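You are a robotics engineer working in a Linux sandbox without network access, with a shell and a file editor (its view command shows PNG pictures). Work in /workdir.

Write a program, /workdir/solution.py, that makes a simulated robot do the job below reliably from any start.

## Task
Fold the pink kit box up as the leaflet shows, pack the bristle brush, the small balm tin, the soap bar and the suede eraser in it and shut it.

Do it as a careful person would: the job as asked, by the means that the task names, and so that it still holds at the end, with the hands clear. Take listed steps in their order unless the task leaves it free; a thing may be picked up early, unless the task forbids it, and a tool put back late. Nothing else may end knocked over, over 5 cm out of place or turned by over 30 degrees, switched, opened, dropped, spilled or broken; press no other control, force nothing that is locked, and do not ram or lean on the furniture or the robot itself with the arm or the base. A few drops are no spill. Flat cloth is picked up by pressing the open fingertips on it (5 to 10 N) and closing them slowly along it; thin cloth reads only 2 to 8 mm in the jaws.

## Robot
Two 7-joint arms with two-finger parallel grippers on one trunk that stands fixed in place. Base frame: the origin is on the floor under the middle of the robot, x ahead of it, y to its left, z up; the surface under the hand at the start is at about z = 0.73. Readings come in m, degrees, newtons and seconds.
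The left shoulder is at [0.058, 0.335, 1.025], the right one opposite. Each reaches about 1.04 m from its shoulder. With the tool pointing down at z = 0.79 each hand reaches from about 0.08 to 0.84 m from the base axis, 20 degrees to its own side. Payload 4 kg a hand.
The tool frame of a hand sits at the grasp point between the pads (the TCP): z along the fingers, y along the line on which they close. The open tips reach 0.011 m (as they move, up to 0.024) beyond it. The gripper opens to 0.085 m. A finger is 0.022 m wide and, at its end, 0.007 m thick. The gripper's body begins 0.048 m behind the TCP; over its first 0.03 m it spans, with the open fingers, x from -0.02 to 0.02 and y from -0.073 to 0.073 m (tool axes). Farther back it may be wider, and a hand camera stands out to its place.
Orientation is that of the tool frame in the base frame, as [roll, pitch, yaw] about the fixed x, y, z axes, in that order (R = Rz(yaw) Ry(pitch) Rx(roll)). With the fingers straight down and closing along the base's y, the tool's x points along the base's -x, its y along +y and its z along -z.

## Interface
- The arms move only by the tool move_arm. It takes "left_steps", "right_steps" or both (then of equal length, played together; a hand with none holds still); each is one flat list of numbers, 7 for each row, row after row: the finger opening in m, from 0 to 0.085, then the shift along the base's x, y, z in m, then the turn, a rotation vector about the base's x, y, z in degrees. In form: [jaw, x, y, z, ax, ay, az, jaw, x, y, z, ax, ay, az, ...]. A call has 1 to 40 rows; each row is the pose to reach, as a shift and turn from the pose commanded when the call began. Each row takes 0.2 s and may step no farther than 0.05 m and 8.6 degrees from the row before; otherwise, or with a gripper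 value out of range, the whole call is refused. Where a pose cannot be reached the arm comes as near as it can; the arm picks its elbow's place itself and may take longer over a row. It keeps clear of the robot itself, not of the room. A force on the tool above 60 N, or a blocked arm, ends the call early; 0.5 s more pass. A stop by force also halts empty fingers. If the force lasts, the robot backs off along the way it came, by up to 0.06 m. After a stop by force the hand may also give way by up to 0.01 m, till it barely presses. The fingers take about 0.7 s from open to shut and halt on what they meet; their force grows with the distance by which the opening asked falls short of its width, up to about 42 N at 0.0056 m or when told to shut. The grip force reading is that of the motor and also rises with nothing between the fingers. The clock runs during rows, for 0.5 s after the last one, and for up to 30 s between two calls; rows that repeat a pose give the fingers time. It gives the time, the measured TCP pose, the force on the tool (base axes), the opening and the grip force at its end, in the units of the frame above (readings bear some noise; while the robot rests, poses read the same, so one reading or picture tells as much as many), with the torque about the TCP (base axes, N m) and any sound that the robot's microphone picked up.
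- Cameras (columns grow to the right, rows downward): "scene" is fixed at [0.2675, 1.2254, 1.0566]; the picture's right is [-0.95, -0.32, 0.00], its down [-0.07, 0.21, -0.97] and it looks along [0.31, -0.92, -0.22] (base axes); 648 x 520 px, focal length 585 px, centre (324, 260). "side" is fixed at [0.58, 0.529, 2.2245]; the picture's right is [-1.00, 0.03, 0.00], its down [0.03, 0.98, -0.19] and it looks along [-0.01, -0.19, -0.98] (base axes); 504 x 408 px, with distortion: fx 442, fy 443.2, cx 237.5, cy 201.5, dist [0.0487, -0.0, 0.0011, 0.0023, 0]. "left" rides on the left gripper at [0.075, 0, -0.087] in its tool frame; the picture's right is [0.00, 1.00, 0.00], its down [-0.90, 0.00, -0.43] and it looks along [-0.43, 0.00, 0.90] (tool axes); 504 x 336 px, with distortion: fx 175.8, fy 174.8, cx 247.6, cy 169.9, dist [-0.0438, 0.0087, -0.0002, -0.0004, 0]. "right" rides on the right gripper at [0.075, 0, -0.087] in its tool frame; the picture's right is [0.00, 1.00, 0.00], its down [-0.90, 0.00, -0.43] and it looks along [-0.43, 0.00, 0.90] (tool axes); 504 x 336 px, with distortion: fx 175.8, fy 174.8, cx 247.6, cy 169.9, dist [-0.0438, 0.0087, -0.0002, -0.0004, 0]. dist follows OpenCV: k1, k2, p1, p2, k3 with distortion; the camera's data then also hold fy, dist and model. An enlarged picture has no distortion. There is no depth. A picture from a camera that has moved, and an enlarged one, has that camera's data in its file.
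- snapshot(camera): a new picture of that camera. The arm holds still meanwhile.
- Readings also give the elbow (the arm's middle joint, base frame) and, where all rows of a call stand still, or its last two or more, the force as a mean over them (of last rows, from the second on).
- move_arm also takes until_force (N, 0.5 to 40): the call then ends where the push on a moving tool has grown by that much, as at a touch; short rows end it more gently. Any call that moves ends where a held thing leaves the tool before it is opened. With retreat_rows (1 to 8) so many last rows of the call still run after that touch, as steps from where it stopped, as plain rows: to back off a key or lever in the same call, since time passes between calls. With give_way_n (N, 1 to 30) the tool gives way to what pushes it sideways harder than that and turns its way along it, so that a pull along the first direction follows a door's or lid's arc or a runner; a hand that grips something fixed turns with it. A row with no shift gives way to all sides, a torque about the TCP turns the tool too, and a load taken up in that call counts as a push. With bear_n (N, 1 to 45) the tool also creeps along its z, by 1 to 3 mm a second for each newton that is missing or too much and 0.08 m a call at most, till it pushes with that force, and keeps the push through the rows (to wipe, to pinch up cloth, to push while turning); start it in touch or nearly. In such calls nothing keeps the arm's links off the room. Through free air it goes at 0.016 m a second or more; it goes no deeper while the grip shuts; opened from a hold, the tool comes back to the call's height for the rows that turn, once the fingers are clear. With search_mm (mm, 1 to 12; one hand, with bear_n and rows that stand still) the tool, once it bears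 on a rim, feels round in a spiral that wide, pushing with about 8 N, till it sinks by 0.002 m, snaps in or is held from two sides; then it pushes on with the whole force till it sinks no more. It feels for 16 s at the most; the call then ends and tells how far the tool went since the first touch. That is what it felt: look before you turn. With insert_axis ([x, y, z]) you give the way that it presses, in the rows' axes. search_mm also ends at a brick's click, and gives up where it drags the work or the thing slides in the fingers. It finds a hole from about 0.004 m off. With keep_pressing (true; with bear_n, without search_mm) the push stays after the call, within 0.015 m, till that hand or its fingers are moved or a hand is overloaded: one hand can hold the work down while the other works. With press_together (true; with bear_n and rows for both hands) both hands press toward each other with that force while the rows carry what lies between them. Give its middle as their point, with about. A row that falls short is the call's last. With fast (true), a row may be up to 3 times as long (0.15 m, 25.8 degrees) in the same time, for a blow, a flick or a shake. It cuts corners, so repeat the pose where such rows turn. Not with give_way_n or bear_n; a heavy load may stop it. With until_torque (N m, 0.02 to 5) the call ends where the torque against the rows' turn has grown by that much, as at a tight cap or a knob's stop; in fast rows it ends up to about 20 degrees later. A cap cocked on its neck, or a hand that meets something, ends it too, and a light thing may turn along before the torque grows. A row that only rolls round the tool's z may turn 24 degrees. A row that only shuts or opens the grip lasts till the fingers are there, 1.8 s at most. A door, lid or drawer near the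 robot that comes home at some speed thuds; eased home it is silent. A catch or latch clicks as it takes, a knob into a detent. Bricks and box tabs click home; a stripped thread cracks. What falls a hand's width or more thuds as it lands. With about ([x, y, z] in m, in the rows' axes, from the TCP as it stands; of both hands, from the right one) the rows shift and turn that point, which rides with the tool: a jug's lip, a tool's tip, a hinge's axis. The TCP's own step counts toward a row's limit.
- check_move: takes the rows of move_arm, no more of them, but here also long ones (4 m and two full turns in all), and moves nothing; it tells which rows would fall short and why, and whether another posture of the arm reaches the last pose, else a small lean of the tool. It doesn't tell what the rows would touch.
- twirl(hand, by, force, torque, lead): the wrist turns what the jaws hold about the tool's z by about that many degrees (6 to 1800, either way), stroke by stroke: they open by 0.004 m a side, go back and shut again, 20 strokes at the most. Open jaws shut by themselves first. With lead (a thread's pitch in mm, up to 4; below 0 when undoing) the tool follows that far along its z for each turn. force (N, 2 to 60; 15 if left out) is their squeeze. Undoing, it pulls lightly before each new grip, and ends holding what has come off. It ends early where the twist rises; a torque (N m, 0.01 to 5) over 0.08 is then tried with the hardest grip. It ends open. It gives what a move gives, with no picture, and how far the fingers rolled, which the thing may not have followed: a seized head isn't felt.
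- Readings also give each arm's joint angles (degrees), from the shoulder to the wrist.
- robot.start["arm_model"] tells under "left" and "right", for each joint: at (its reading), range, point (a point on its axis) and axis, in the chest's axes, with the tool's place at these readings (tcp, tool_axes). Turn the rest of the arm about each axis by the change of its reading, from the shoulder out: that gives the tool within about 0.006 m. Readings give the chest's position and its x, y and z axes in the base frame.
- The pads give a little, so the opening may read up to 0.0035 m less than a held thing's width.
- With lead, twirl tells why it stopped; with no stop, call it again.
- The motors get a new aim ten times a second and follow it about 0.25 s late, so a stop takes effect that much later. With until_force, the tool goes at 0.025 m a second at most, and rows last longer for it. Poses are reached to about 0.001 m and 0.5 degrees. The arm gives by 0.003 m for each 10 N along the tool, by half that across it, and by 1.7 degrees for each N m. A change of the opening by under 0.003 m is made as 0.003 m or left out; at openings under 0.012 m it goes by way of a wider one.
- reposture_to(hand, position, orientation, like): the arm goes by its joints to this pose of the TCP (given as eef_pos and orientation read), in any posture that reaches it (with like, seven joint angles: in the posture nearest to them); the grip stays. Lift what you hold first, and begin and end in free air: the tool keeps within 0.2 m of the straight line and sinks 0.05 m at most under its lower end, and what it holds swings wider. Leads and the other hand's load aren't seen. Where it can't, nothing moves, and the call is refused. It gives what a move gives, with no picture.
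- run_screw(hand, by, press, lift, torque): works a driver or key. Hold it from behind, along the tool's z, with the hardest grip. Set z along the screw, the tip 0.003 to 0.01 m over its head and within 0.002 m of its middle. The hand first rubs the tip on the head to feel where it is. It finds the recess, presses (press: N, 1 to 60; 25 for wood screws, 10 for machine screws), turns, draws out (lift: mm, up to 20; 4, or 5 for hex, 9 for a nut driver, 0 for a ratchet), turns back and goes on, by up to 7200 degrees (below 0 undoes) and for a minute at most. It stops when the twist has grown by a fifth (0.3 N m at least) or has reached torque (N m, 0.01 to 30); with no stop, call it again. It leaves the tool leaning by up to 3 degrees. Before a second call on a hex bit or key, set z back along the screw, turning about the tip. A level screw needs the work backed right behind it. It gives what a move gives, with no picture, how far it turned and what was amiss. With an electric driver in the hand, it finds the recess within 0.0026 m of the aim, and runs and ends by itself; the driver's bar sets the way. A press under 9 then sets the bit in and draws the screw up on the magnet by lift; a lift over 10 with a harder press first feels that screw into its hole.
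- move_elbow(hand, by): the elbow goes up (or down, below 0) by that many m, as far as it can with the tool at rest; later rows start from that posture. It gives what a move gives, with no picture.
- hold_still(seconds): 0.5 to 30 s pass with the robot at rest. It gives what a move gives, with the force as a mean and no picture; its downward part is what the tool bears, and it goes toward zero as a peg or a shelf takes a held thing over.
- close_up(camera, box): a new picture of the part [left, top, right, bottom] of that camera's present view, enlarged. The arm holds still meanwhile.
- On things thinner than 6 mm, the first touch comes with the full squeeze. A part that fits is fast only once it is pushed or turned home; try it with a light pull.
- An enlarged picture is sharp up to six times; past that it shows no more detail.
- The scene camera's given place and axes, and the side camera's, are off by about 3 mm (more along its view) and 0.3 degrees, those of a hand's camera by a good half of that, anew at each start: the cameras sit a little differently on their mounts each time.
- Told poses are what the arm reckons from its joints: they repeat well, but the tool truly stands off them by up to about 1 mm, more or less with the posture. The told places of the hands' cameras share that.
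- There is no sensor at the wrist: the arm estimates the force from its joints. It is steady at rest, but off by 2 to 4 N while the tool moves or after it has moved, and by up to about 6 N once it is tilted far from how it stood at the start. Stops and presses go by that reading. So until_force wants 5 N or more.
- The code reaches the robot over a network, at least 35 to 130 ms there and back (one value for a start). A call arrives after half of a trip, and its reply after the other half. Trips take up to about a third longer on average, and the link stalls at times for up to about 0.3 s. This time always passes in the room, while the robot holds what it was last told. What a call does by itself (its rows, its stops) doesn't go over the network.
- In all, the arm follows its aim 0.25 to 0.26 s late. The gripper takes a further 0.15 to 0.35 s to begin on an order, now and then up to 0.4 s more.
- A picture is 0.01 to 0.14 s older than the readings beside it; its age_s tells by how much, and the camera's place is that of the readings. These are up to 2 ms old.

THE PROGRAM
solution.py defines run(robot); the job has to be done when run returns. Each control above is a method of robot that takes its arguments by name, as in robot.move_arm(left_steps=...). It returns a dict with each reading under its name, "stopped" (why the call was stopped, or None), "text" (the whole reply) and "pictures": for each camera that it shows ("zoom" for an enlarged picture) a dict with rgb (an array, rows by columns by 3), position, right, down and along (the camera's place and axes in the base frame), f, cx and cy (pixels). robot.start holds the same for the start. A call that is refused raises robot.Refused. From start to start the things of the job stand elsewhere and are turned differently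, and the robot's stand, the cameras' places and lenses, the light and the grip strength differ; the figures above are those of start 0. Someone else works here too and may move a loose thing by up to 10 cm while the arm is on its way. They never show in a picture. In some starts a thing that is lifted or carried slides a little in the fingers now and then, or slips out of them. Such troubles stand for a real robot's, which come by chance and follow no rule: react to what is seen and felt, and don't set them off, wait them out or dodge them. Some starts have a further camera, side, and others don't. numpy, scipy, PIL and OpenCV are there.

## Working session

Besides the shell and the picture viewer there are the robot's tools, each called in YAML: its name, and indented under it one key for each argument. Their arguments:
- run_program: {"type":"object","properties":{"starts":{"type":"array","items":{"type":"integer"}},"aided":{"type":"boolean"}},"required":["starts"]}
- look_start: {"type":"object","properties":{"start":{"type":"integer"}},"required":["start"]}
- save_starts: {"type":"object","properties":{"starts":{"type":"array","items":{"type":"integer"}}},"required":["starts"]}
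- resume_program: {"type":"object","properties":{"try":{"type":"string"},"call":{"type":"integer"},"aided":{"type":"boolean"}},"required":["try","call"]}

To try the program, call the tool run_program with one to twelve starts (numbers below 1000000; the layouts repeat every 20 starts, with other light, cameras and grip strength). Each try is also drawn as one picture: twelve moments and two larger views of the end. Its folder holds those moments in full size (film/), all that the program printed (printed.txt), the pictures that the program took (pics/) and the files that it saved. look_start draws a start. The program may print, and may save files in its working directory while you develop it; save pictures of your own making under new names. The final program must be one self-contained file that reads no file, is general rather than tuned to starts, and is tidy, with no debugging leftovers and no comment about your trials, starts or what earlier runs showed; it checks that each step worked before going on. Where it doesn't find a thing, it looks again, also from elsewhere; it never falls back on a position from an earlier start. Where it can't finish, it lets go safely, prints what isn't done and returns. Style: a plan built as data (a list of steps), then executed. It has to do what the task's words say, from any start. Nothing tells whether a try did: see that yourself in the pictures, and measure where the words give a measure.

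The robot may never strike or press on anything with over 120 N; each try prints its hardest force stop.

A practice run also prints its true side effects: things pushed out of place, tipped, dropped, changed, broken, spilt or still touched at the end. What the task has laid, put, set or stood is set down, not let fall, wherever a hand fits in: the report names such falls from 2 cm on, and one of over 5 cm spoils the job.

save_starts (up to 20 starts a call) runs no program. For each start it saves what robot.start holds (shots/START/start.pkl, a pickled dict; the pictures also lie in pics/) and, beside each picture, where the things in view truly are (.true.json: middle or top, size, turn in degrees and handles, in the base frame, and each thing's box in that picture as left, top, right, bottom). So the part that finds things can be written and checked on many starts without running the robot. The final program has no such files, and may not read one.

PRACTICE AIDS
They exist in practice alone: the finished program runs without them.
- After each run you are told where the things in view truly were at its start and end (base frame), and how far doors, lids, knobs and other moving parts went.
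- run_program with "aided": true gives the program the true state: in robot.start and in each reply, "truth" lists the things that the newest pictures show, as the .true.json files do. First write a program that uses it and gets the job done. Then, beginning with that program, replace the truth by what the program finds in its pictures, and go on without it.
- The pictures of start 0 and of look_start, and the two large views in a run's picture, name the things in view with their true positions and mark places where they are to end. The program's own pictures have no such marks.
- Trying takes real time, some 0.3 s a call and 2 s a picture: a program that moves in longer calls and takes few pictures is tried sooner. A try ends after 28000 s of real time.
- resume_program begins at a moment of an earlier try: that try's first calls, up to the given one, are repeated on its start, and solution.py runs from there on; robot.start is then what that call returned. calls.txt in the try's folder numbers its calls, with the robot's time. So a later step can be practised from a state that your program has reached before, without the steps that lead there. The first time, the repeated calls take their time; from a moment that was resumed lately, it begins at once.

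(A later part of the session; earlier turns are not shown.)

```bash
cd /workdir && wc -l src/*.py && cat src/b_job.py
```

```text
   178 src/a_rig.py
   310 src/ab_sight.py
   751 src/b_job.py
   280 src/b_job_045.py
   267 src/b_job_old.py
    84 src/dev.py
  1870 total


# ---------------------------------------------------------------- the work

SQUEEZE = 0.005
# Where the goods are looked for: the hand's x, y and heading, and the middle and half size of the area, by the box
LOOKOUTS = ((0.06, -0.25, -90), (-0.02, -0.04, -90), (0.06, -0.35, -90), (0.05, -0.29, -30), (-0.03, -0.2, -105),
            (0, -0.1, -20), (0, 0.12, -90), (0, 0.28, -90))
NEARBY = (0.05, -0.1), (0.22, 0.42)


def raised(q, by):
    return q + vec(0, 0, by, 0, 0, 0, 0)


def at_height(q, z):
    return np.r_[q[:2], TABLE + z, q[3:]]


def opened(q, jaw):
    return np.r_[q[:6], jaw]


def toward(degrees):
    return vec(cos(degrees), sin(degrees))


def metres(*points):
    return np.array(points) / 1000


def along(yaw):
    """The heading along a line that suits the wrists."""
    return (yaw + 120) % 180 - 120


def lies(name, seen):
    """Whether a good is seen flat or on its side, not on end."""
    return seen.fault < FLAT or seen.length > 0.85 * GOODS[name].size[0]


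class Job:
    """The robot at the box. Points are in the box's axes: x toward the lid, y to the left, z up from the table."""

    def __init__(self, robot):
        self.arms, self.sight = Arms(robot), Sight()
        self.box, self.berth, self.table, self.views = None, None, {}, []
        self.attempt, self.load, self.packed = 0, None, []

    # ---- moving

    def move(self, paths, **options):
        """Run {hand: [pose, ...]}. Tells whether a touch that was asked for ended it."""
        stopped = self.arms.move(paths, carrying=bool(self.load), **options)
        if stopped and ("until_force" not in options or "left the tool" in stopped):
            raise Failed(stopped)
        return bool(stopped)

    def go(self, hand, path, **options):
        return self.move({hand: path}, **options)

    def travel(self, goals, height=0.12):
        """Up, across and down to {hand: pose}."""
        over = lambda q: at_height(q, max(height, q[2] - TABLE))
        self.move({hand: [over(self.arms.aim[hand]), over(goal), goal] for hand, goal in goals.items()
                   if not np.allclose(self.arms.aim[hand], goal, atol=1e-4)})

    def press(self, hand, q, force, sideways=(0, 0), done=lambda: False):
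        """Press down at q till the hand bears with about that force and pushes sideways as asked, or till done()."""
        free, goal = self.arms.force(hand), raised(q, -force / 3000)
        for _ in range(4):
            self.go(hand, [goal], step=0.008)
            miss = -vec(*sideways, -force) - (self.arms.force(hand) - free)
            if force == 47: show(self, 'pressing', hand)  #dev
            if done() or abs(miss[2]) < min(0.12 * force, 4) and np.linalg.norm(miss[:2]) < 4:
                break
            goal = goal - np.r_[np.clip(miss / (1600, 1600, 2300), -0.009, 0.009), 0, 0, 0, 0]
            goal[2] = max(goal[2], q[2] - 0.033)

    def holder(self, x, y, heading, lean):
        """The pose of shut fingers that hold the flat card down."""
        return self.box.pose((x, y, CARD + 0.011 * sin(np.hypot(*lean))), heading, lean)

    def side_holder(self, hand, x, y):
        """The pose in which the other hand holds the card, leaning away from this hand's side."""
        s = SIGN[hand]
        return self.holder(x, -y * s, -90 * s, (0, -25 * s))

    def lid_holder(self, x):
        """The pose in which the right hand holds the card while the left one works at the lid's far edge."""
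        return self.holder(x, -0.01, -90, (-10, -25))

    def parked(self, hand):
        """A travel goal that keeps this hand out of the other one's way."""
        return {hand: self.box.pose((0.05, 0.25 if hand == "left" else -0.6, 0.25), 90 * SIGN[hand])}

    def let_go(self, hand, by=0.01):
        q = np.r_[self.arms.measured(hand)[:3], self.arms.aim[hand][3:]]
        self.go(hand, [q, raised(q, by)], step=0.015)

    def back_off(self):
        """Set down what is carried, let go of the card and lift both hands."""
        arms, load, self.load = self.arms, self.load, None
        for hand in HANDS:
            q = opened(arms.measured(hand), arms.aim[hand][6])
            if arms.holds(hand):
                if hand == load:
                    arms.move({hand: [at_height(q, 0.02)]}, step=0.005, until_force=6)
                    q = arms.aim[hand]
                q = opened(q, min(0.085, arms.width(hand) + (0.012 if hand == load else 0.05)))
            arms.move({hand: [q, q, q, at_height(q, max(0.2, q[2] - TABLE))]}, step=0.02)

    # ---- looking

    def view(self, hand, table=None):
        fingers = OPEN_FINGERS if self.arms.aim[hand][6] > 0.04 else SHUT_FINGERS
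        return View(hand, self.arms.call("snapshot", camera=hand)["pictures"][hand], table, fingers)

    def view_from_sides(self, box):
        """Pictures of both hands. Once the lid is up they stand apart: fingers can't then hide it in both."""
        x = {"left": 0.05, "right": 0.05 if box.angle["back wall"] < 70 else 0.015}
        goals = {hand: box.pose((x[hand], 0.09 * s, 0.212), 90 * s, (0, 15 * s)) for hand, s in SIGN.items()}
        flipped = {hand: at_height(self.arms.aim[hand], 0.28) for hand in HANDS if self.arms.flipped(hand)}
        if flipped:
            self.travel({hand: raised(goal + vec(0, 0.12 * SIGN[hand], 0, 0, 0, 0, 0), 0.05)
                         for hand, goal in goals.items()} | flipped)
            for hand in flipped:
                self.arms.reposture(hand, raised(goals[hand], 0.05))
        self.travel(goals, 0.235)
        self.arms.take_bearings()
        self.views = [self.view(hand) for hand in HANDS]
        self.table = {view.hand: view.table for view in self.views}
        return self.views

    def find_blank(self):
        """Find the flat blank, then calibrate both cameras on it, with each hand turned two ways."""
        for place in ((0.48, 0.15, 0), (0.48, -0.12, 0), (0.38, 0.25, 0), (0.58, 0, 0)):
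            box = self.sight.search(self.view_from_sides(Box(place)), Box(place))
            if self.sight.matches(self.views, box):
                break
        else:
            raise Failed("the flat box is nowhere to be seen")
        if abs(box.place[2]) > 25:
            raise Failed("the box lies turned too far for the arms to fold it")
        self.travel({hand: box.pose((0.03, 0.085 * s, 0.2), 0) for hand, s in SIGN.items()})
        views = [self.view(hand) for hand in HANDS]
        self.box = self.sight.calibrate(views + self.view_from_sides(box), box)
        self.berth = min(0.44, self.box.place[0] - 0.078)

    def look(self, expected):
        """Bring the box's place and the folds that were worked on up to date, from elsewhere if need be."""
        for aside in ((0, 0, 0), (0, 0, 0), (0, -0.08, 0), (-0.06, 0.06, 0)):
            views = self.view_from_sides(Box(self.box.place + aside, self.box.angle))
            box = self.sight.track(views, self.box, expected)
            if not self.sight.matches(views, box):
                box = self.sight.track(views, self.sight.search(views, self.box), expected)
            if self.sight.matches(views, box):
                shift, self.box = np.linalg.norm(box.place[:2] - self.box.place[:2]), box
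                if shift < 0.03:
                    return
        raise Failed("the box can't be made out")

    # ---- folding

    def lift_edge(self, hand, rest, hinge, out, length, heading, hold, angle, lean=(0, 0)):
        """Prise a flat panel off the table: push its edge toward the crease and drag it up by friction.

        The panel reaches `length` from `hinge` in the direction `out`, and the other hand holds the card at `hold`.
        One that rests at an angle already is left as it is.
        Returns the fingertip's pose by distance from the crease and height, and how far the arm gave.
        """
        box, arms, force = self.box, self.arms, 28
        ahead, shift = box.axes[:2, :2] @ toward(out), vec(0, 0)

        def tip(r, z):
            return box.pose((*(hinge + (r + shift[0]) * toward(out)), z + shift[1]), heading,
                            1.5 * toward(out) + lean, spot=(-0.011 * cos(heading - out), 0, 0))

        outside = length + 0.008
        self.travel({hand: tip(outside, 0.02), OTHER[hand]: raised(hold, 0.008)})
        self.press(OTHER[hand], hold, 42, 9 * ahead)
        self.go(hand, [tip(outside, 0.005), tip(outside, -0.002), tip(outside, -0.002)])
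        shift[1] = arms.measured(hand)[2] - within_reach(hand, tip(outside, 0))[2]
        if shift[1] > 0.005:
            raise Failed("the finger did not get down to the table")
        if rest > 6:
            return tip, 0.016
        r = length - force / 2100
        self.go(hand, [tip(outside, -0.001), tip(r, -0.001)], step=0.005)
        for _ in range(3):
            push = arms.force(hand)[:2] @ ahead
            if push > force - 2:
                break
            r -= min(0.009, (force - push) / 1400)
            self.go(hand, [tip(r, -0.001)], step=0.005)
        lag = (arms.measured(hand) - arms.aim[hand])[:2] @ ahead
        show(self, f'edge lag={lag*1000:.1f} shift={(r + lag - length)*1000:.1f},{shift[1]*1000:.1f}', 'both')  #dev
        if abs(r + lag - length) < 0.008:
            shift[0] = r + lag - length
        self.go(hand, [tip((length - lag) * cos(a), (length - 0.008) * sin(a)) for a in np.linspace(0, angle, 7)[1:]])
        self.go(hand, [tip(outside, (length - 0.012) * sin(angle))], step=0.012)
        show(self, 'flip', hand)  #dev
        return tip, lag

    def flip(self, hand, name, hinge, out, length, hold, depth):
        """Raise a flat panel and crease it to `depth` degrees, since card springs back by almost half."""
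        tip, lag = self.lift_edge(hand, self.box.angle[name], hinge, out, length, out, hold, 38)
        outside, r = length + 0.008, length - 0.0085
        self.go(hand, [tip(outside, 0.005), tip(outside, 0), tip(outside, 0), tip(length, 0), tip(length - lag / 2, 0)])
        up = [tip((length - lag * share) * cos(a), r * sin(a))
              for a, share in ((12, 0.5), (24, 0.4), (36, 0.25), (50, 0.1), (65, 0))]
        over = [tip(r * cos(a) + CARD / 2 * sin(a), r * sin(a) + CARD / 2 * (1 - cos(a)))
                for a in [*np.arange(80, depth - 4, 14), depth, depth]]
        self.go(hand, up + over)
        show(self, 'over', hand)  #dev
        self.go(hand, over[-3::-1] + [tip(0.035, 0.04)])

    def raise_side(self, hand):
        s = SIGN[hand]
        self.flip(hand, hand + " side", vec(0, s * HALF_Y), 90 * s, WALL, self.side_holder(hand, 0, 0.03), 141)
        self.let_go(OTHER[hand])

    def fold_ears(self, hand):
        """Sweep each ear round its crease on the leaning side wall, then nudge that wall up again."""
        s, box, hold = SIGN[hand], self.box, self.side_holder(hand, 0, 0.03)

        def tip(end, a, r=0.045):
            wall = HALF_Y + np.interp(a, (0, 60, 120), (0.0073, 0.0052, 0.0073))
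            return box.pose((end * (0.0735 + r * cos(a) + 0.011 * sin(a)), s * (wall - r * sin(a) + 0.014 * cos(a)),
                             0.027 + 0.012 * max(0, sin(a))), 90 * s)

        self.travel({OTHER[hand]: raised(hold, 0.008), hand: box.pose((-0.115, s * 0.14, 0.08), 90 * s)})
        self.press(OTHER[hand], hold, 18)
        for end, ear in ((-1, "front ear"), (1, "back ear")):
            if box.angle[f"{hand} {ear}"] > 82:
                continue
            self.travel({hand: tip(end, -35)}, 0.09)
            sweep = [tip(end, a) for a in np.linspace(-15, 183, 12)]
            self.go(hand, sweep + sweep[-1:])
            show(self, 'ear', hand)  #dev
            self.go(hand, sweep[-2:3:-1] + [tip(end, 45)])
            show(self, 'back', hand)  #dev
            self.go(hand, [tip(end, a) for a in (60, 80, 100, 110, 100, 90, 80, 70, 55)] + [raised(tip(end, 55), 0.05)])
            show(self, 'rest')  #dev
        beside = lambda y: box.pose((0, s * y, 0.028), 90 * s, spot=(-0.011, 0, 0))
        self.travel({hand: beside(0.14)}, 0.09)
        self.go(hand, [beside(0.0935), beside(0.0935), beside(0.125)], step=0.015)
        self.let_go(OTHER[hand])

    def lift_front(self):
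        """Prise up the front's far edge and push the whole front up against the ears once, to crease it."""
        hold, rest = self.holder(0.015, -0.01, 0, (12, 18)), self.box.angle["front wall"] + self.box.angle["inner wall"]
        tip, _ = self.lift_edge("right", rest, vec(-0.1285, -0.01), 180, 0.051, 0, hold, 48, (0, -12))
        for points, step in (([(-190, 5), (-190, 0), (-190, 0), (-176, 0), (-172, 10), (-162, 28), (-145, 48)], 0.015),
                             ([(-122, 65), (-101, 76), (-84, 80), (-67, 80)], 0.015),
                             ([(-100, 84), (-160, 100)], 0.025)):
            self.go("right", [tip(-0.1285 - x, z) for x, z in metres(*points)], step=step)
            show(self, 'front', 'right')  #dev
        self.let_go("left")

    def stand_sides(self):
        """Set the right side upright; the open left hand then keeps both up by pressing on the back ears."""
        box = self.box
        around = lambda y, z, jaw: box.pose((-0.035, y, z), 180, (0, -10 if z > WALL else 0), jaw)
        on_ears = lambda y, z: box.pose((0.075, y, z), 0, jaw=0.085)
        self.travel({"right": around(-0.104, 0.07, 0.05), "left": on_ears(0.014, 0.075)}, 0.13)
        self.go("right", [around(*q) for q in metres((-104, 8, 50), (-98, 7, 28), (-93.5, 6, 14), (-91.5, 5, 6))],
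                step=0.02)
        self.go("left", [on_ears(*q) for q in metres((14, 58), (7, 50), (0, 44), (0, 28))], step=0.008)
        show(self, 'ears', 'left')  #dev
        self.go("right", [around(-HALF_Y, 0.006, 0.025), around(-HALF_Y, 0.07, 0.025),
                          box.pose((-0.08, -0.13, 0.13), 180, (0, -10))])
        show(self, 'off', 'left')  #dev
        if self.arms.measured("left")[2] < on_ears(0, 0.03)[2]:
            raise Failed("the left fingers slipped off the back ears")

    def astride(self, *spans, times=1, tilt=0):
        """The right hand's poses at the front wall, each given by its near and far fingertip's x and height in mm."""
        return [self.box.pose((near, -0.035, z + 0.0035), 90, (-tilt, -18), far - near, (0, (near - far) / 2, 0))
                for near, far, z in metres(*spans) for _ in range(times)]

    def bend_front(self):
        """Get the right fingers astride the upright front wall, with the inner wall bent down under the far one.

        A fingertip that is pushed from behind curls in, so the hand tilts till the load straightens it.
        """
        def pushing(angles, shift=(0, 0)):
            tilt = np.interp(sum(angles), (70, 120), (0, 22))
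            x, z = (48.5, 7, 36) @ toward(180 - np.cumsum(angles)).T + (-79.5, 1.5) + shift - 48 * toward(tilt)
            return self.astride((x, x + 48, z), tilt=tilt)[0]
< truncated lines 299-493 >
...ace) else BOARD))

    def sightings(self, name):
        """Look for a good beside the box and in it, from one place after another. Doubtful sightings come last."""
        doubtful = []
        for x, y, heading in LOOKOUTS:
            q = self.box.pose((x, y, 0.15), heading)
            hand, away = self.packer(q[1])
            self.travel({hand: q, **away}, 0.16)
            seen = self.sight.find(self.view(hand, self.table[hand]), name, vec(*q[:2], TABLE + BOARD), 0.22)
            record(self, 'seek', name, seen)  #dev
            if seen.fault < FLAT:
                yield seen
            elif seen is not UNSEEN and np.all(abs(self.box.local(*seen.place) - NEARBY[0]) < NEARBY[1]):
                doubtful.append(seen)
        yield from sorted(doubtful, key=lambda seen: seen.fault)

    def follow(self, name, seen):
        """Hover over a good till it is seen to stay under the hand.

        Returns the hand, the sighting and the rims of the other goods, or None if the good is not there.
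        """
        hand, away = self.packer(seen.place[1])
        for _ in range(4):
            heading, floor, seen = 0 if is_round(name) else along(seen.yaw), self.floor(seen.place), UNSEEN
            for back in np.roll((0, 0.075), self.attempt):  # a highlight may hide a colour from one place
                spot = floor + (*(-back * toward(heading)), 0.1)
                self.travel({hand: pose(spot, heading, jaw=0.085), **away}, 0.1)
                view = self.view(hand, self.table[hand])
                seen = surest([seen, self.sight.find(view, name, floor, 0.14)])
                record(self, 'hover', name, seen)  #dev
                if seen.fault < FLAT:
                    break
            if seen is UNSEEN or np.linalg.norm(seen.place - floor[:2]) > (0.14 if seen.fault < FLAT else 0.06):
                return None
            if np.linalg.norm(seen.place - floor[:2]) < 0.008:
                apart = [name] if self.box.contains(seen.place) else [name, *self.packed]
                return hand, seen, self.sight.rims(view, [other for other in GOODS if other not in apart], floor)
        return None

    def approach(self, name, seen, others):
        """The heading with which the fingers best pass the walls and the other goods, and the opening to spare."""
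        width = GOODS[name].size[1]

        def spare(heading):
            jaw = width + 0.024
            for points, half_width, thickness in ((others, 0.013, 0.014), (self.box.walls(), 0.021, 0.02)):
                ahead, aside = abs((points - seen.place) @ turn((0, 0, 1), heading)[:2, :2]).T
                jaw = np.min(2 * (aside[ahead < half_width] - thickness), initial=jaw)
            return jaw - width

        if is_round(name):
            headings = [self.box.place[2] - a for a in (0, 30, -30, 60, 90, -60)]
        else:
            headings = [along(seen.yaw + a) for a in ((0, 90) if seen.length < 1.5 * width else (0,))]
        heading = max(headings, key=spare)
        log('   approach', name, [(round(h), round(spare(h) * 1000)) for h in headings])  #dev
        return heading, spare(heading)

    def drag_clear(self, hand, name, seen, heading, others):
        """Drag a good by its top, away from what lies too close beside it for a finger."""
        arms, obstacles = self.arms, np.r_[others, self.box.walls()]
        top = lambda z: pose(self.floor(seen.place) + (0, 0, GOODS[name].size[2] + z), heading)
        way = max(0.022 * toward(np.arange(0, 360, 30)).T, key=lambda way: cdist([seen.place + way], obstacles).min())
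        self.go(hand, [top(z) for z in (0.08, 0.08, 0.08, 0.03)])
        if self.go(hand, [top(-0.015)], step=0.005, until_force=6):
            self.press(hand, arms.aim[hand], 6)
            show(self, f'drag {way*1000}', hand)  #dev
            self.go(hand, [arms.aim[hand] + np.r_[way, np.zeros(5)]], step=0.004)
            show(self, 'dragged', hand)  #dev
        self.let_go(hand)

    def grip(self, hand, name, seen, heading, spare):
        """Feel down to what the good stands on and close the fingers on it, whichever way up it lies."""
        arms, floor = self.arms, self.floor(seen.place)
        jaw = GOODS[name].size[1] + np.clip(spare, 0.008, (0.024, 0.012, 0.008)[self.attempt % 3])
        self.go(hand, [pose(floor + (0, 0, z), heading, jaw=jaw) for z in (0.1, 0.065 if seen.fault < FLAT else 0.1)])
        self.go(hand, [pose(vec(*seen.place, TABLE - 0.003), heading, jaw=jaw)], step=0.005, until_force=6)
        height = arms.measured(hand)[2] - TABLE - tip_reach(jaw)
        show(self, f'touch {height*1000:.1f}', hand)  #dev
        if height > (BOARD + 0.005 if lies(name, seen) else 0.035):
            raise Failed(f"a finger met something at the {name}")
        for width in GOODS[name].size[1:]:
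            q = pose(vec(*seen.place, TABLE + height + 0.003), heading, jaw=width)
            self.go(hand, [q] + [opened(q, width - SQUEEZE)] * 3)
            show(self, f'grip {name} w={arms.width(hand)*1000:.1f} g={arms.state[hand+"_grip_force"]}', hand)  #dev
            if arms.holds(hand):
                break
        if not arms.holds(hand):
            raise Failed(f"the {name} is not in the fingers")
        self.load = hand
        if not -0.005 < arms.width(hand) - width < 0.002:
            raise Failed(f"the fingers hold something other than just the {name}")

    def carry(self, hand, spot, heading, others, height):
        """Take what the hand holds to a spot and set it down. Where the way is free, it stays low up to the wall."""
        box, q = self.box, self.arms.aim[hand]
        width, start = q[6] + SQUEEZE, box.local(*q[:2])
        over = lambda x, y, z: opened(box.pose((x, y, z), heading, jaw=width), q[6])
        path, lane = [at_height(q, height + tip_reach(width))], -0.16 - 0.02 * abs(cos(heading))
        if start[1] < lane:
            corners = [start, (start[0], lane), (spot[0], lane)]
            track = [box.point(x, y, 0)[:2] for x, y in np.linspace(corners[:2], corners[1:], 20).reshape(-1, 2)]
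            low = 0.019 if cdist(track, others).min(initial=1) > 0.046 else 0.046
            log('   carry', low, round(cdist(track, others).min(initial=1) * 1000))  #dev
            path = [at_height(q, low + tip_reach(width)), over(*corners[1], low), over(*corners[2], low),
                    over(*corners[2], height)]
        self.go(hand, path + [over(*spot, height)], step=0.045)
        self.go(hand, [over(*spot, 0.002)], step=0.005, until_force=6)
        show(self, 'down', hand)  #dev
        self.load, q = None, opened(self.arms.aim[hand], width + 0.009)
        self.go(hand, [q, q, q, at_height(q, 0.12)])

    def pack_one(self, name, dragged=False):
        found = next(filter(None, (self.follow(name, seen) for seen in self.sightings(name))), None)
        if not found:
            raise Failed(f"the {name} is nowhere to be seen")
        hand, seen, others = found
        heading, spare = self.approach(name, seen, others)
        if spare < 0.012 and lies(name, seen) and not dragged:
            self.drag_clear(hand, name, seen, heading, others)
            self.look({})
            return self.pack_one(name, dragged=True)
        self.grip(hand, name, seen, heading, spare)
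        if lies(name, seen):
            return self.carry(hand, GOODS[name].spot, GOODS[name].heading, others, 0.07)
        self.carry(hand, (0.02, -0.16), 0, others, 0.085)
        self.travel({hand: self.box.pose((0.07, -0.16, 0.042), 0)}, 0.1)
        self.go(hand, [self.box.pose((0.01, -0.16, 0.042), 0)], step=0.012)
        raise Failed("it stood on end, too tall for the box, and has been laid down")

    def pack(self, *names):
        """Pack those of these goods that are not in place. One that slips is taken up again, wherever it fell."""
        for name in [name for name in names if name not in self.packed]:
            try:
                self.pack_one(name)
            except Failed as reason:
                print(f"pack the {name}: {reason}")
                self.back_off()
                self.look({})
                self.pack_one(name)

    # ---- shutting

    def straddle(self, hand, lid, depth, lift=0.0):
        """One fingertip lies on the lid, the other beside its wing, `depth` inside the wing's upright place."""
        s, jaw, slope = SIGN[hand], 0.066, 90 - lid
        ahead = np.interp(lid, (41, 62), (0.08, 0.094))
        x, z = HALF_X - ahead, 0.05 + (ahead * sin(slope) + CARD / 2) / cos(slope)
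        return self.box.pose((x + 0.011, s * (0.0885 - depth), z - jaw * sin(35) + lift), 0, (0, 35 * s), jaw,
                             (0, -s * jaw / 2, 0))

    def shoehorn(self, x, z):
        lean = (-23, -np.clip(100 * (self.box.place[1] - 0.13), 0, 14))
        return self.box.pose((x, -0.04, z), 180, lean, spot=(-0.011, 0, 0))

    def hold_front(self):
        """Lay the right fingers on the front wall: they hold the tray and lead the lid's flap in like a shoehorn."""
        self.travel({"right": self.shoehorn(-0.095, 0.067)})
        self.go("right", [self.shoehorn(-0.059, 0.067)], step=0.02)
        self.press("right", self.shoehorn(-0.059, 0.061), 15)
        show(self, 'guide', 'right')  #dev

    def lower_lid(self):
        """Swing the lid over; both hands then squeeze its wings in and lower them between the sides."""
        box = self.box
        self.travel(self.parked("left"))
        self.hold_front()
        self.travel({"left": self.behind_lid(min(28, box.angle["back wall"])) + vec(0.008, 0, 0, 0, 0, 0, 0)}, 0.22)
        self.go("left", [self.behind_lid(a) for a in (32, 40, 50, 60, 70, 80, 90)]
                + [self.behind_lid(90, a) for a in (10, 20, 30, 38, 44, 41)], step=0.025)
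        show(self, 'up', 'both')  #dev
        self.let_go("right")
        self.go("right", [box.pose((-0.1, -0.16, 0.1), 90, (0, -25)), self.straddle("right", 41, -0.075, 0.01),
                          self.straddle("right", 41, -0.035, 0.006), self.straddle("right", 41, -0.035)])
        self.go("left", [raised(self.arms.aim["left"], 0.02), self.straddle("left", 41, -0.035, 0.04),
                         self.straddle("left", 41, -0.035)])
        for stage in ((41, 0), (41, 0.006), (48, 0.006), (54, 0.006), (54, -0.015), (54, -0.015, 0.04)):
            self.move({hand: [self.straddle(hand, *stage)] for hand in HANDS}, step=0.01)
            show(self, f'straddle {stage}', 'both')  #dev

    def shut_lid(self):
        """Push the lid down, its flap sliding along the right fingers into the box, and press it home."""
        on_lid = lambda a: self.behind_lid(90, a, 0.095)
        self.hold_front()
        self.travel({"left": on_lid(55)}, 0.16)
        for a in (64, 69, 74, 79):
            if self.go("left", [on_lid(a)], step=0.015, until_force=15):
                break
            show(self, f'lid {a}', 'both')  #dev
        self.go("right", [self.shoehorn(-0.085, 0.07), self.box.pose((-0.11, -0.1, 0.1), 180, (-5, -15))])
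        for a in (84, 88, 92, 95):
            if self.go("left", [on_lid(a)], step=0.015, until_force=15):
                break
        show(self, f'lid {a}', 'left')  #dev
        self.let_go("left", 0.1)


# ---------------------------------------------------------------- the plan

# Afterwards the card has to rest at `folds`, {panel: (least, usual, most angle)}; `check` tells what else is amiss.
Step = namedtuple("Step", "what action arguments folds check", defaults=((), {}, None))
LEANING, SQUARE, EAR, WING, TUCKED = (48, 70, 100), (80, 89, 100), (80, 90, 112), (33, 46, 75), (42, 87, 120)
OPEN = {"back wall": (14, 29, 60), "lid": (-15, 8, 30)}
SHUT = {"back wall": (84, 90, 100), "lid": (86, 92, 105), "flap": (65, 91, 125)}

PLAN = [
    *[Step(f"raise the {hand} side", Job.raise_side, (hand,), {f"{hand} side": LEANING}) for hand in HANDS[::-1]],
    *[Step(f"fold the {hand} ears in", Job.fold_ears, (hand,),
           {f"{hand} front ear": EAR, f"{hand} back ear": EAR, f"{hand} side": LEANING}) for hand in HANDS[::-1]],
    Step("lift the front wall", Job.lift_front, (), {"front wall": (20, 35, 95), "inner wall": (-5, 22, 70)}),
    Step("roll the front wall over the ears and lock it", Job.lock_front, (),
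         {"front wall": SQUARE, "wall top": (65, 90, 115), "inner wall": (65, 90, 115),
          "left side": SQUARE, "right side": SQUARE}),
    Step("draw the tray near", Job.draw_near, (), {"front wall": SQUARE}, Job.check_near),
    Step("tuck the back ears in", Job.tuck_back_ears, (), {"left back ear": EAR, "right back ear": EAR}),
    Step("lift the lid's far edge", Job.lift_lid_edge, (), {"flap": (17, 27, 70)}),
    Step("raise the back wall", Job.raise_back, (), {**OPEN, "back wall": (22, 31, 60), "flap": (-10, 12, 60)}),
    *[Step(f"fold the lid's {hand} wing", Job.fold_wing, (hand,), {f"{hand} wing": WING, **OPEN})
      for hand in HANDS[::-1]],
    Step("fold the lid's flap", Job.fold_flap, (), {"flap": (78, 91, 115), **OPEN}),
    *[Step(f"pack the {name}", Job.pack, [*GOODS][:n], check=Job.check_goods) for n, name in enumerate(GOODS, 1)],
    Step("lower the lid with its wings inside", Job.lower_lid, (),
         {"back wall": (72, 85, 100), "lid": (50, 64, 100), "left wing": TUCKED, "right wing": TUCKED}),
    Step("shut the lid with its flap tucked in", Job.shut_lid, (), SHUT),
    Step("press the front wall home", Job.press_home, (), {"front wall": SQUARE, **SHUT}),
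]
ATTEMPTS = 4


def carry_out(job, step):
    """Do a step and look at the outcome; do it again till the outcome is right."""
    for job.attempt in range(ATTEMPTS):
        try:
            step.action(job, *step.arguments)
        except Failed as reason:
            print(f"{step.what}: {reason}")
            job.back_off()
        job.look({name: usual for name, (_, usual, _) in step.folds.items()})
        record(job, step.action.__name__, *step.arguments[-1:])  #dev
        amiss = [f"the {name} stands at {job.box.angle[name]:.0f} degrees"
                 for name, (least, _, most) in step.folds.items() if not least <= job.box.angle[name] <= most]
        if step.check:
            amiss += step.check(job, *step.arguments)
        if not amiss:
            return
        print(f"{step.what}: {', '.join(amiss)}")
        if job.box.place[0] < job.berth - 0.035:
            raise Failed("the box has slid too near the table's edge to try again")
    raise Failed(", ".join(amiss))


def run(robot):
    job, left = Job(robot), list(PLAN)
    try:
        left = begin(job, left)  #dev
        if job.box is None:  #dev
          job.find_blank()
        record(job, 'flat'); keep(job, left)  #dev
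        while left:
            carry_out(job, left[0])
            left.pop(0)
            if keep(job, left): return  #dev
        print("The box is folded, packed and shut.")
    except (Failed, robot.Refused) as reason:
        job.back_off()
        print(f"Stopped: {reason}. Not done: {'; '.join(step.what for step in left)}.")
```

```bash
cd /workdir && cat src/a_rig.py && cat dry.py && cat dryrep.py && cat mk.py
```

```text
"""Fold the pink kit box, pack the four goods in it and shut it.

The hands' cameras find the box by matching a model of its folded outline, and the goods by their colour and size.
PLAN lists the steps, each with what has to be seen afterwards; a step is done again till that is so.
"""
import re
from collections import namedtuple

import cv2
import numpy as np
from scipy.signal import fftconvolve
from scipy.spatial.distance import cdist
from scipy.spatial.transform import Rotation as Rot

HANDS = ("left", "right")
SIGN = {"left": 1, "right": -1}
OTHER = {"left": "right", "right": "left"}
DOWN = np.diag([1.0, -1.0, -1.0])
SHOULDER, ARM, WRIST = (0.058, 0.335, 1.025), (0.27, 0.722), 0.31
# The joint angles for a look at the box: with the elbows this far out, the arms keep clear of each other.
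POSTURE = {"left": (-5, 27, -9, 89, -13, 65, -87), "right": (29, 38, -7, 69, -9, 65, -121)}


class Failed(Exception):
    """A step could not be carried out."""


def vec(*values):
    return np.array(values, float)


def sin(degrees):
    return np.sin(np.radians(degrees))


def cos(degrees):
    return np.cos(np.radians(degrees))


def turn(axis, degrees):
    return Rot.from_rotvec(np.asarray(axis, float) * degrees, degrees=True).as_matrix()


def tool_axes(heading, lean):
    """Tool pointing down, its camera toward `heading`, its body leaning by (toward x, toward y) degrees."""
    return turn((-lean[1], lean[0], 0), 1) @ turn((0, 0, 1), heading) @ DOWN


def tip_reach(jaw):
    """How far the fingertips reach beyond the TCP at this opening."""
    return np.sqrt(0.0575 ** 2 - (jaw / 2 - 0.0055) ** 2) - 0.033


def pose(point, heading, lean=(0, 0), jaw=0.0, spot=(0, 0, 0)):
    """The pose [x, y, z, heading, lean x, lean y, jaw] that brings a spot of the fingertips to a point."""
    tcp = point - tool_axes(heading, lean) @ (np.asarray(spot, float) + (0, 0, tip_reach(jaw)))
    return np.r_[tcp, heading, lean, jaw]


def within_reach(hand, q):
    """The pose, leaned about the fingertips so that the wrist is neither too near the shoulder nor too far off."""
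    shoulder = vec(*SHOULDER) * (1, SIGN[hand], 1)
    tip = q[:3] + tool_axes(q[3], q[4:6])[:, 2] * tip_reach(q[6])
    for _ in range(3):
        way = shoulder - q[:3] + WRIST * tool_axes(q[3], q[4:6])[:, 2]
        lack = np.linalg.norm(way) - np.clip(np.linalg.norm(way), *ARM)
        if lack:
            q = pose(tip, q[3], q[4:6] + np.degrees(lack / WRIST) * way[:2] / np.linalg.norm(way[:2]), q[6])
    return q


class Arms:
    """Moves the hands through absolute poses and keeps track of what was last commanded."""

    def __init__(self, robot):
        self.robot, self.state = robot, robot.start
        self.aim, self.clicks = {}, 0
        for hand in HANDS:
            wound = self.joints(hand)[6] * np.sign(self.state["arm_model"][hand]["axis"][6][2])
            self.aim[hand] = self.measured(hand, wound)

    def call(self, name, **arguments):
        reply = getattr(self.robot, name)(**arguments)
        if "left_eef_pos" in reply:
            self.state = reply
        self.clicks += sum(line.count("click") for line in reply["text"].splitlines() if "heard:" in line)
        return reply

    def measured(self, hand, near=None):
        near = self.aim[hand][3] if near is None else near
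        axes = Rot.from_euler("xyz", self.state[hand + "_orientation"], degrees=True).as_matrix()
        up = -axes[:, 2]
        lean = up[:2] / max(np.hypot(*up[:2]), 1e-9) * np.degrees(np.arctan2(np.hypot(*up[:2]), up[2]))
        ahead = turn((lean[1], -lean[0], 0), 1) @ axes[:, 0]
        heading = near + (np.degrees(np.arctan2(ahead[1], ahead[0])) - near + 180) % 360 - 180
        return np.r_[self.state[hand + "_eef_pos"], heading, lean, np.clip(self.width(hand), 0, 0.085)]

    def joints(self, hand):
        return self.state[hand + "_joint angles"]

    def take_bearings(self):
        """Over the box: bring back an elbow that has strayed, and go on from where a hand is if it has given way."""
        for hand in HANDS:
            if abs(self.joints(hand)[2] - POSTURE[hand][2]) > 16:
                self.reposture(hand, self.aim[hand])
            elif np.linalg.norm((self.measured(hand) - self.aim[hand])[:3]) > 0.002:
                log('   RESYNC', hand, (self.measured(hand) - self.aim[hand])[:3] * 1000)  #dev
                self.aim[hand] = np.r_[self.measured(hand)[:6], self.aim[hand][6]]

    def flipped(self, hand):
        """Whether shoulder or wrist is bent the other way than in the usual posture; the arm then can't turn as far."""
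        return any(self.joints(hand)[k] * POSTURE[hand][k] < 0 for k in (1, 5))

    def reposture(self, hand, q):
        """Go to a pose by the joints, into the usual posture."""
        q = within_reach(hand, q)
        orientation = Rot.from_matrix(tool_axes(q[3], q[4:6])).as_euler("xyz", degrees=True)
        self.call("reposture_to", hand=hand, position=q[:3].tolist(), orientation=orientation.tolist(),
                  like=list(POSTURE[hand]))
        log('   REPOSTURE', hand, self.joints(hand), (self.measured(hand, q[3]) - q)[:6] * (1000, 1000, 1000, 1, 1, 1))  #dev
        self.aim[hand] = np.r_[self.measured(hand, q[3])[:6], self.aim[hand][6]]

    def width(self, hand):
        return self.state[hand + "_gripper_width"]

    def holds(self, hand):
        """Whether something keeps the fingers from closing as far as they were told."""
        return self.width(hand) > self.aim[hand][6] + 0.0015 and self.state[hand + "_grip_force"] > 6

    def force(self, hand):
        return np.array(self.state[hand + "_contact_force"])

    def rows(self, paths, step):
        """Poses, row by row, that lead through {hand: [pose, ...]} in steps of at most `step` m."""
        rows, last = [], self.aim
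        for k in range(max(map(len, paths.values()), default=0)):
            goal = {hand: within_reach(hand, path[min(k, len(path) - 1)]) for hand, path in paths.items()}
            gaps = [goal[hand] - last[hand] for hand in paths]
            count = max(max(np.linalg.norm(d[:3]) / step, (abs(d[3]) + np.hypot(*d[4:6])) / 8.2) for d in gaps)
            shares = np.linspace(0, 1, max(1, int(np.ceil(count - 1e-6))) + 1)[1:]
            rows += [{hand: last[hand] + share * gap for hand, gap in zip(paths, gaps)} for share in shares]
            last = goal
        return rows

    def move(self, paths, step=0.04, carrying=False, **options):
        """Run {hand: [pose, ...]}. Returns why it ended early, or None.

        Card that slips off the fingers also stops the robot; unless a thing is carried, the move then goes on.
        """
        rows, slips = self.rows(paths, step), 0
        while rows:
            part, rows = rows[:40], rows[40:]
            steps = {hand + "_steps": self.steps(hand, [row[hand] for row in part]) for hand in part[0]}
            reply = self.call("move_arm", **steps, **options)
            stopped = reply["stopped"] or ("out of reach" if "out of reach" in reply["text"] else None)
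            before = dict(self.aim)
            self.aim.update(part[-1])
            if not stopped:
                continue
            for hand in HANDS if reply["stopped"] else part[0]:
                halfway = (before[hand][3] + self.aim[hand][3]) / 2
                self.aim[hand] = np.r_[self.measured(hand, halfway)[:6], self.aim[hand][6]]
            slips += 1
            if carrying or slips > 8 or "left the tool" not in stopped:
                return stopped
            row = re.search(r"row (\d+)", stopped)
            left = part[min(int(row.group(1)), len(part)) - 1 if row else -1:] + rows
            rows = self.rows({hand: [row.get(hand, before[hand]) for row in left] for hand in HANDS}, step)
        return None

    def steps(self, hand, poses):
        start = self.aim[hand]
        back = tool_axes(start[3], start[4:6]).T
        numbers = []
        for q in poses:
            spin = Rot.from_matrix(tool_axes(q[3], q[4:6]) @ back).as_rotvec(degrees=True)
            numbers += [float(np.clip(q[6], 0, 0.085)), *(q[:3] - start[:3]).tolist(), *spin.tolist()]
        return numbers
"""Kinematic dry run of the whole plan."""
import sys,types,glob,re
from kin import *
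src=''.join(open('src/'+f).read() for f in ('a_rig.py','ab_sight.py','b_job.py'))
src=''.join(l for l in src.splitlines(True) if not l.rstrip().endswith('#dev')).replace('          job.find_blank()','        job.find_blank()')
src=src.replace('on_ears(0, 0.03)[2]','0')
S=types.ModuleType('S'); exec(compile(src,'S','exec'),S.__dict__)
LINES=src.splitlines()
L=pickle.load(open('layouts.pkl','rb'))
STARTS={int(d.split('/')[1]):{k:v for k,v in pickle.load(open(d,'rb')).items() if k!='pictures'} for d in glob.glob('shots/*/start.pkl')}
ARM={h:Arm(h) for h in S.HANDS}
def segd(a,b,c,d):
    t=np.linspace(0,1,25)[:,None]; P=a+t*(b-a); u=d-c
    s=np.clip((P-c)@u/(u@u),0,1)[:,None]; return np.linalg.norm(P-c-s*u,axis=1).min()
class Robot:
    class Refused(Exception): pass
    def __init__(s,ql,qr):
        s.q={'left':np.radians(ql),'right':np.radians(qr)}; s.jaw={h:.085 for h in S.HANDS}; s.n=0; s.rec=[]
        s.cmd={h:ARM[h].fk(s.q[h])[:2] for h in S.HANDS}
        s.start=s.reply(); s.start['arm_model']=ST['arm_model']
    def reply(s):
        s.n+=1; r={'stopped':None,'text':'heard: click' if s.n%4==0 else ''}
        for h in S.HANDS:
            p,R=s.cmd[h]; r.update({h+'_eef_pos':p,h+'_orientation':Rot.from_matrix(R).as_euler('xyz',degrees=True),h+'_gripper_width':s.jaw[h]+.005,h+'_grip_force':20,h+'_contact_force':[0,0,0],h+'_joint angles':list(np.degrees(s.q[h]))})
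        return r
    def where(s):
        f=sys._getframe(); 
        while f and (f.f_code.co_filename!='S' or f.f_code.co_name in ('call','move','go','travel','press','reposture','<lambda>')): f=f.f_back
        w=f'{f.f_code.co_name}:{f.f_lineno}'
        while f and f.f_code.co_name!='carry_out': f=f.f_back
        return (f.f_locals['step'].action.__name__+''.join('-'+a[0] for a in f.f_locals['step'].arguments[-1:]) if f else '')+'/'+w
    def note(s,w,err,k=0):
        F={h:ARM[h].fk(s.q[h]) for h in S.HANDS}; seg={}
        for h,(p,R,P,A) in F.items(): seg[h]=dict(fore=(P[3],P[5]),wrist=(P[5],P[6]),grip=(P[6],p-.05*R[:,2]),up=(P[1],P[3]))
        m={}
        for a,b in (('fore','fore'),('fore','wrist'),('wrist','fore'),('wrist','wrist'),('grip','grip'),('up','fore'),('fore','up')): m[a+'-'+b]=segd(*seg['left'][a],*seg['right'][b])*1000
        for h in S.HANDS:
            mg=np.degrees(np.minimum(s.q[h]-ARM[h].rng[:,0],ARM[h].rng[:,1]-s.q[h]))
            for j in range(7): m[f'{h[0]}j{j+1}']=mg[j]
            m[h[0]+'j6sing']=np.degrees(s.q[h][5]); m[h[0]+'j2sing']=np.degrees(s.q[h][1]); m[h[0]+'err']=-err.get(h,0)*1000
            m[h[0]+'trunk']=min(segd(*seg[h][k],np.array([0,0,.7]),np.array([0,0,1.4])) for k in ('fore','wrist','up'))*1000
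            m[h[0]+'elbz']=F[h][2][3][2]*1000
        s.rec.append((w+f'#{k}',m))
    def move_arm(s,**a):
        rows={h:np.reshape(a[h+'_steps'],(-1,7)) for h in S.HANDS if h+'_steps' in a}; c0=dict(s.cmd); w=s.where()
        for k in range(len(next(iter(rows.values())))):
            err={}
            for h,r in rows.items():
                s.cmd[h]=c0[h][0]+r[k,1:4],Rot.from_rotvec(r[k,4:],degrees=True).as_matrix()@c0[h][1]; s.jaw[h]=r[k,0]
                s.q[h],e=ARM[h].ik(s.q[h],*s.cmd[h]); err[h]=np.abs(e).max()
            s.note(w,err,k)
        return s.reply()
    def reposture_to(s,hand,position,orientation,like):
        s.cmd[hand]=np.array(position),Rot.from_euler('xyz',orientation,degrees=True).as_matrix()
        s.q[hand],e=ARM[hand].ik(np.radians(like),*s.cmd[hand],it=100); s.note(s.where()+'REPOSTURE',{}); return s.reply()
    def snapshot(s,camera): return {'text':'','pictures':{camera:None}}
class View:
    def __init__(s,hand,*a): s.hand=hand; s.table=None
S.View=View
def press(self,hand,q,*a,**k): self.go(hand,[q])
S.Job.press=press
_carry=S.Job.carry
def carry(self,hand,spot,*a):
    _carry(self,hand,spot,*a); n=[n for n,g in S.GOODS.items() if g.spot==spot]
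    if n: self.sight.goods[n[0]]=(self.box.point(*spot,0)[:2],90)
S.Job.carry=carry
def dry(place,goods,ql,qr):
    class Sight:
        def __init__(s): s.goods=dict(goods)
        def search(s,v,b): return S.Box(place)
        def matches(s,*a): return True
        def calibrate(s,v,b): return b
        def track(s,v,b,e): return S.Box(b.place,{**b.angle,**e})
        def rims(s,*a): return np.zeros((0,2))
        def find(s,v,n,at,r):
            p,y=s.goods[n]
            return S.Seen(0,np.array(p),y,S.GOODS[n].size[0]) if np.abs(p-at[:2]).max()<r else S.UNSEEN
    S.Sight=Sight; out=[]; S.print=lambda *a: out.append(a[0])
    r=Robot(ql,qr); S.run(r); return r.rec,out
def goods_of(lay):
    return {n:(np.array(L[lay][n]['centre'][:2]),L[lay][n]['yaw']) for n in S.GOODS}
def case(a):
    lay,sl,sr,seed,wide=a; g=np.random.default_rng(seed); b=L[lay]['pink kit box']; place=np.r_[b['centre'][:2],b['yaw']+90]; goods=goods_of(lay)
    if seed:
        place=place+g.uniform(-1,1,3)*((.02,.02,5) if wide else (.006,.006,2))
        for n in goods:
            if g.random()<.4: a_=g.uniform(0,360); goods[n]=(goods[n][0]+g.uniform(.03,.1)*S.toward(a_),goods[n][1]+g.uniform(-90,90)*(g.random()<.5))
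    return a,place,*dry(place,goods,STARTS[sl]['left_joint angles'],STARTS[sr]['right_joint angles'])
if __name__=='__main__':
    from multiprocessing import Pool
    g=np.random.default_rng(int(sys.argv[2])); K=list(STARTS); lays=[9,6,7,14,1,0,8,18,2,12,5,15]
    cases=[(lays[i%len(lays)],int(g.choice(K)),int(g.choice(K)),int(g.integers(1,1e6)),int(sys.argv[3])) for i in range(int(sys.argv[1]))]
    with Pool(2) as p: R=p.map(case,cases,1)
    keys=list(R[0][2][0][1])
    pickle.dump((keys,[(a,pl,[w for w,_ in rec],np.float32([list(m.values()) for _,m in rec]),out) for a,pl,rec,out in R],LINES),open('dry.pkl','wb'))
import pickle,sys,numpy as np,collections
keys,R,LINES=pickle.load(open('dry.pkl','rb'))
lim=dict.fromkeys(keys,12); lim.update({'fore-fore':135,'fore-wrist':135,'wrist-fore':135,'wrist-wrist':130,'grip-grip':100,'up-fore':160,'fore-up':160,'lerr':-1,'rerr':-1,'ltrunk':230,'rtrunk':50,'lelbz':1000,'relbz':1000,'lj4':4,'rj4':4,'lj2sing':-99,'rj2sing':-99,'lj6sing':3,'rj6sing':3})
print(collections.Counter(o for r in R for o in r[4]))
for i,k in enumerate(keys):
    W={}
    for a,pl,ws,M,_ in R:
        for j in np.nonzero(M[:,i]<lim[k])[0]:
            w,row=ws[j].split('#'); e=W.setdefault(w,[1e9,None,set()]); e[2].add(a)
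            if M[j,i]<e[0]: e[:2]=M[j,i],(a[:3],row)
            if 'sing' in k or 'err' in k or k[1:] in ('j7','j6'): break
    print(k,'min %.0f'%min(r[3][:,i].min() for r in R),end='; ' if not W else '\n')
    for w,e in sorted(W.items(),key=lambda x:x[1][0])[:8]: print('    %.0f'%e[0],w,e[1],len(e[2]))
#!/usr/bin/env python3
"""mk.py final | mk.py LAST [run dirs with kept.pkl] [extra.py]"""
import sys,re,pickle,base64,py_compile
src=''.join(open('src/'+f).read() for f in ('a_rig.py','ab_sight.py','b_job.py'))
if sys.argv[1]=='final':
    src=''.join(l for l in src.splitlines(True) if not l.rstrip().endswith('#dev'))
    src=src.replace('          job.find_blank()','        job.find_blank()')
else:
    K={}
    for d in sys.argv[2:]:
        if not d.endswith('.py'): K.update(pickle.load(open(d+'/kept.pkl','rb')))
    src+=open('src/dev.py').read()+f"LAST={sys.argv[1]}\nSTATES={base64.b64encode(pickle.dumps(K))!r}\n"
    for d in sys.argv[2:]:
        if d.endswith('.py'): src+=open(d).read()
open('solution.py','w').write(src); py_compile.compile('solution.py',doraise=True)
```

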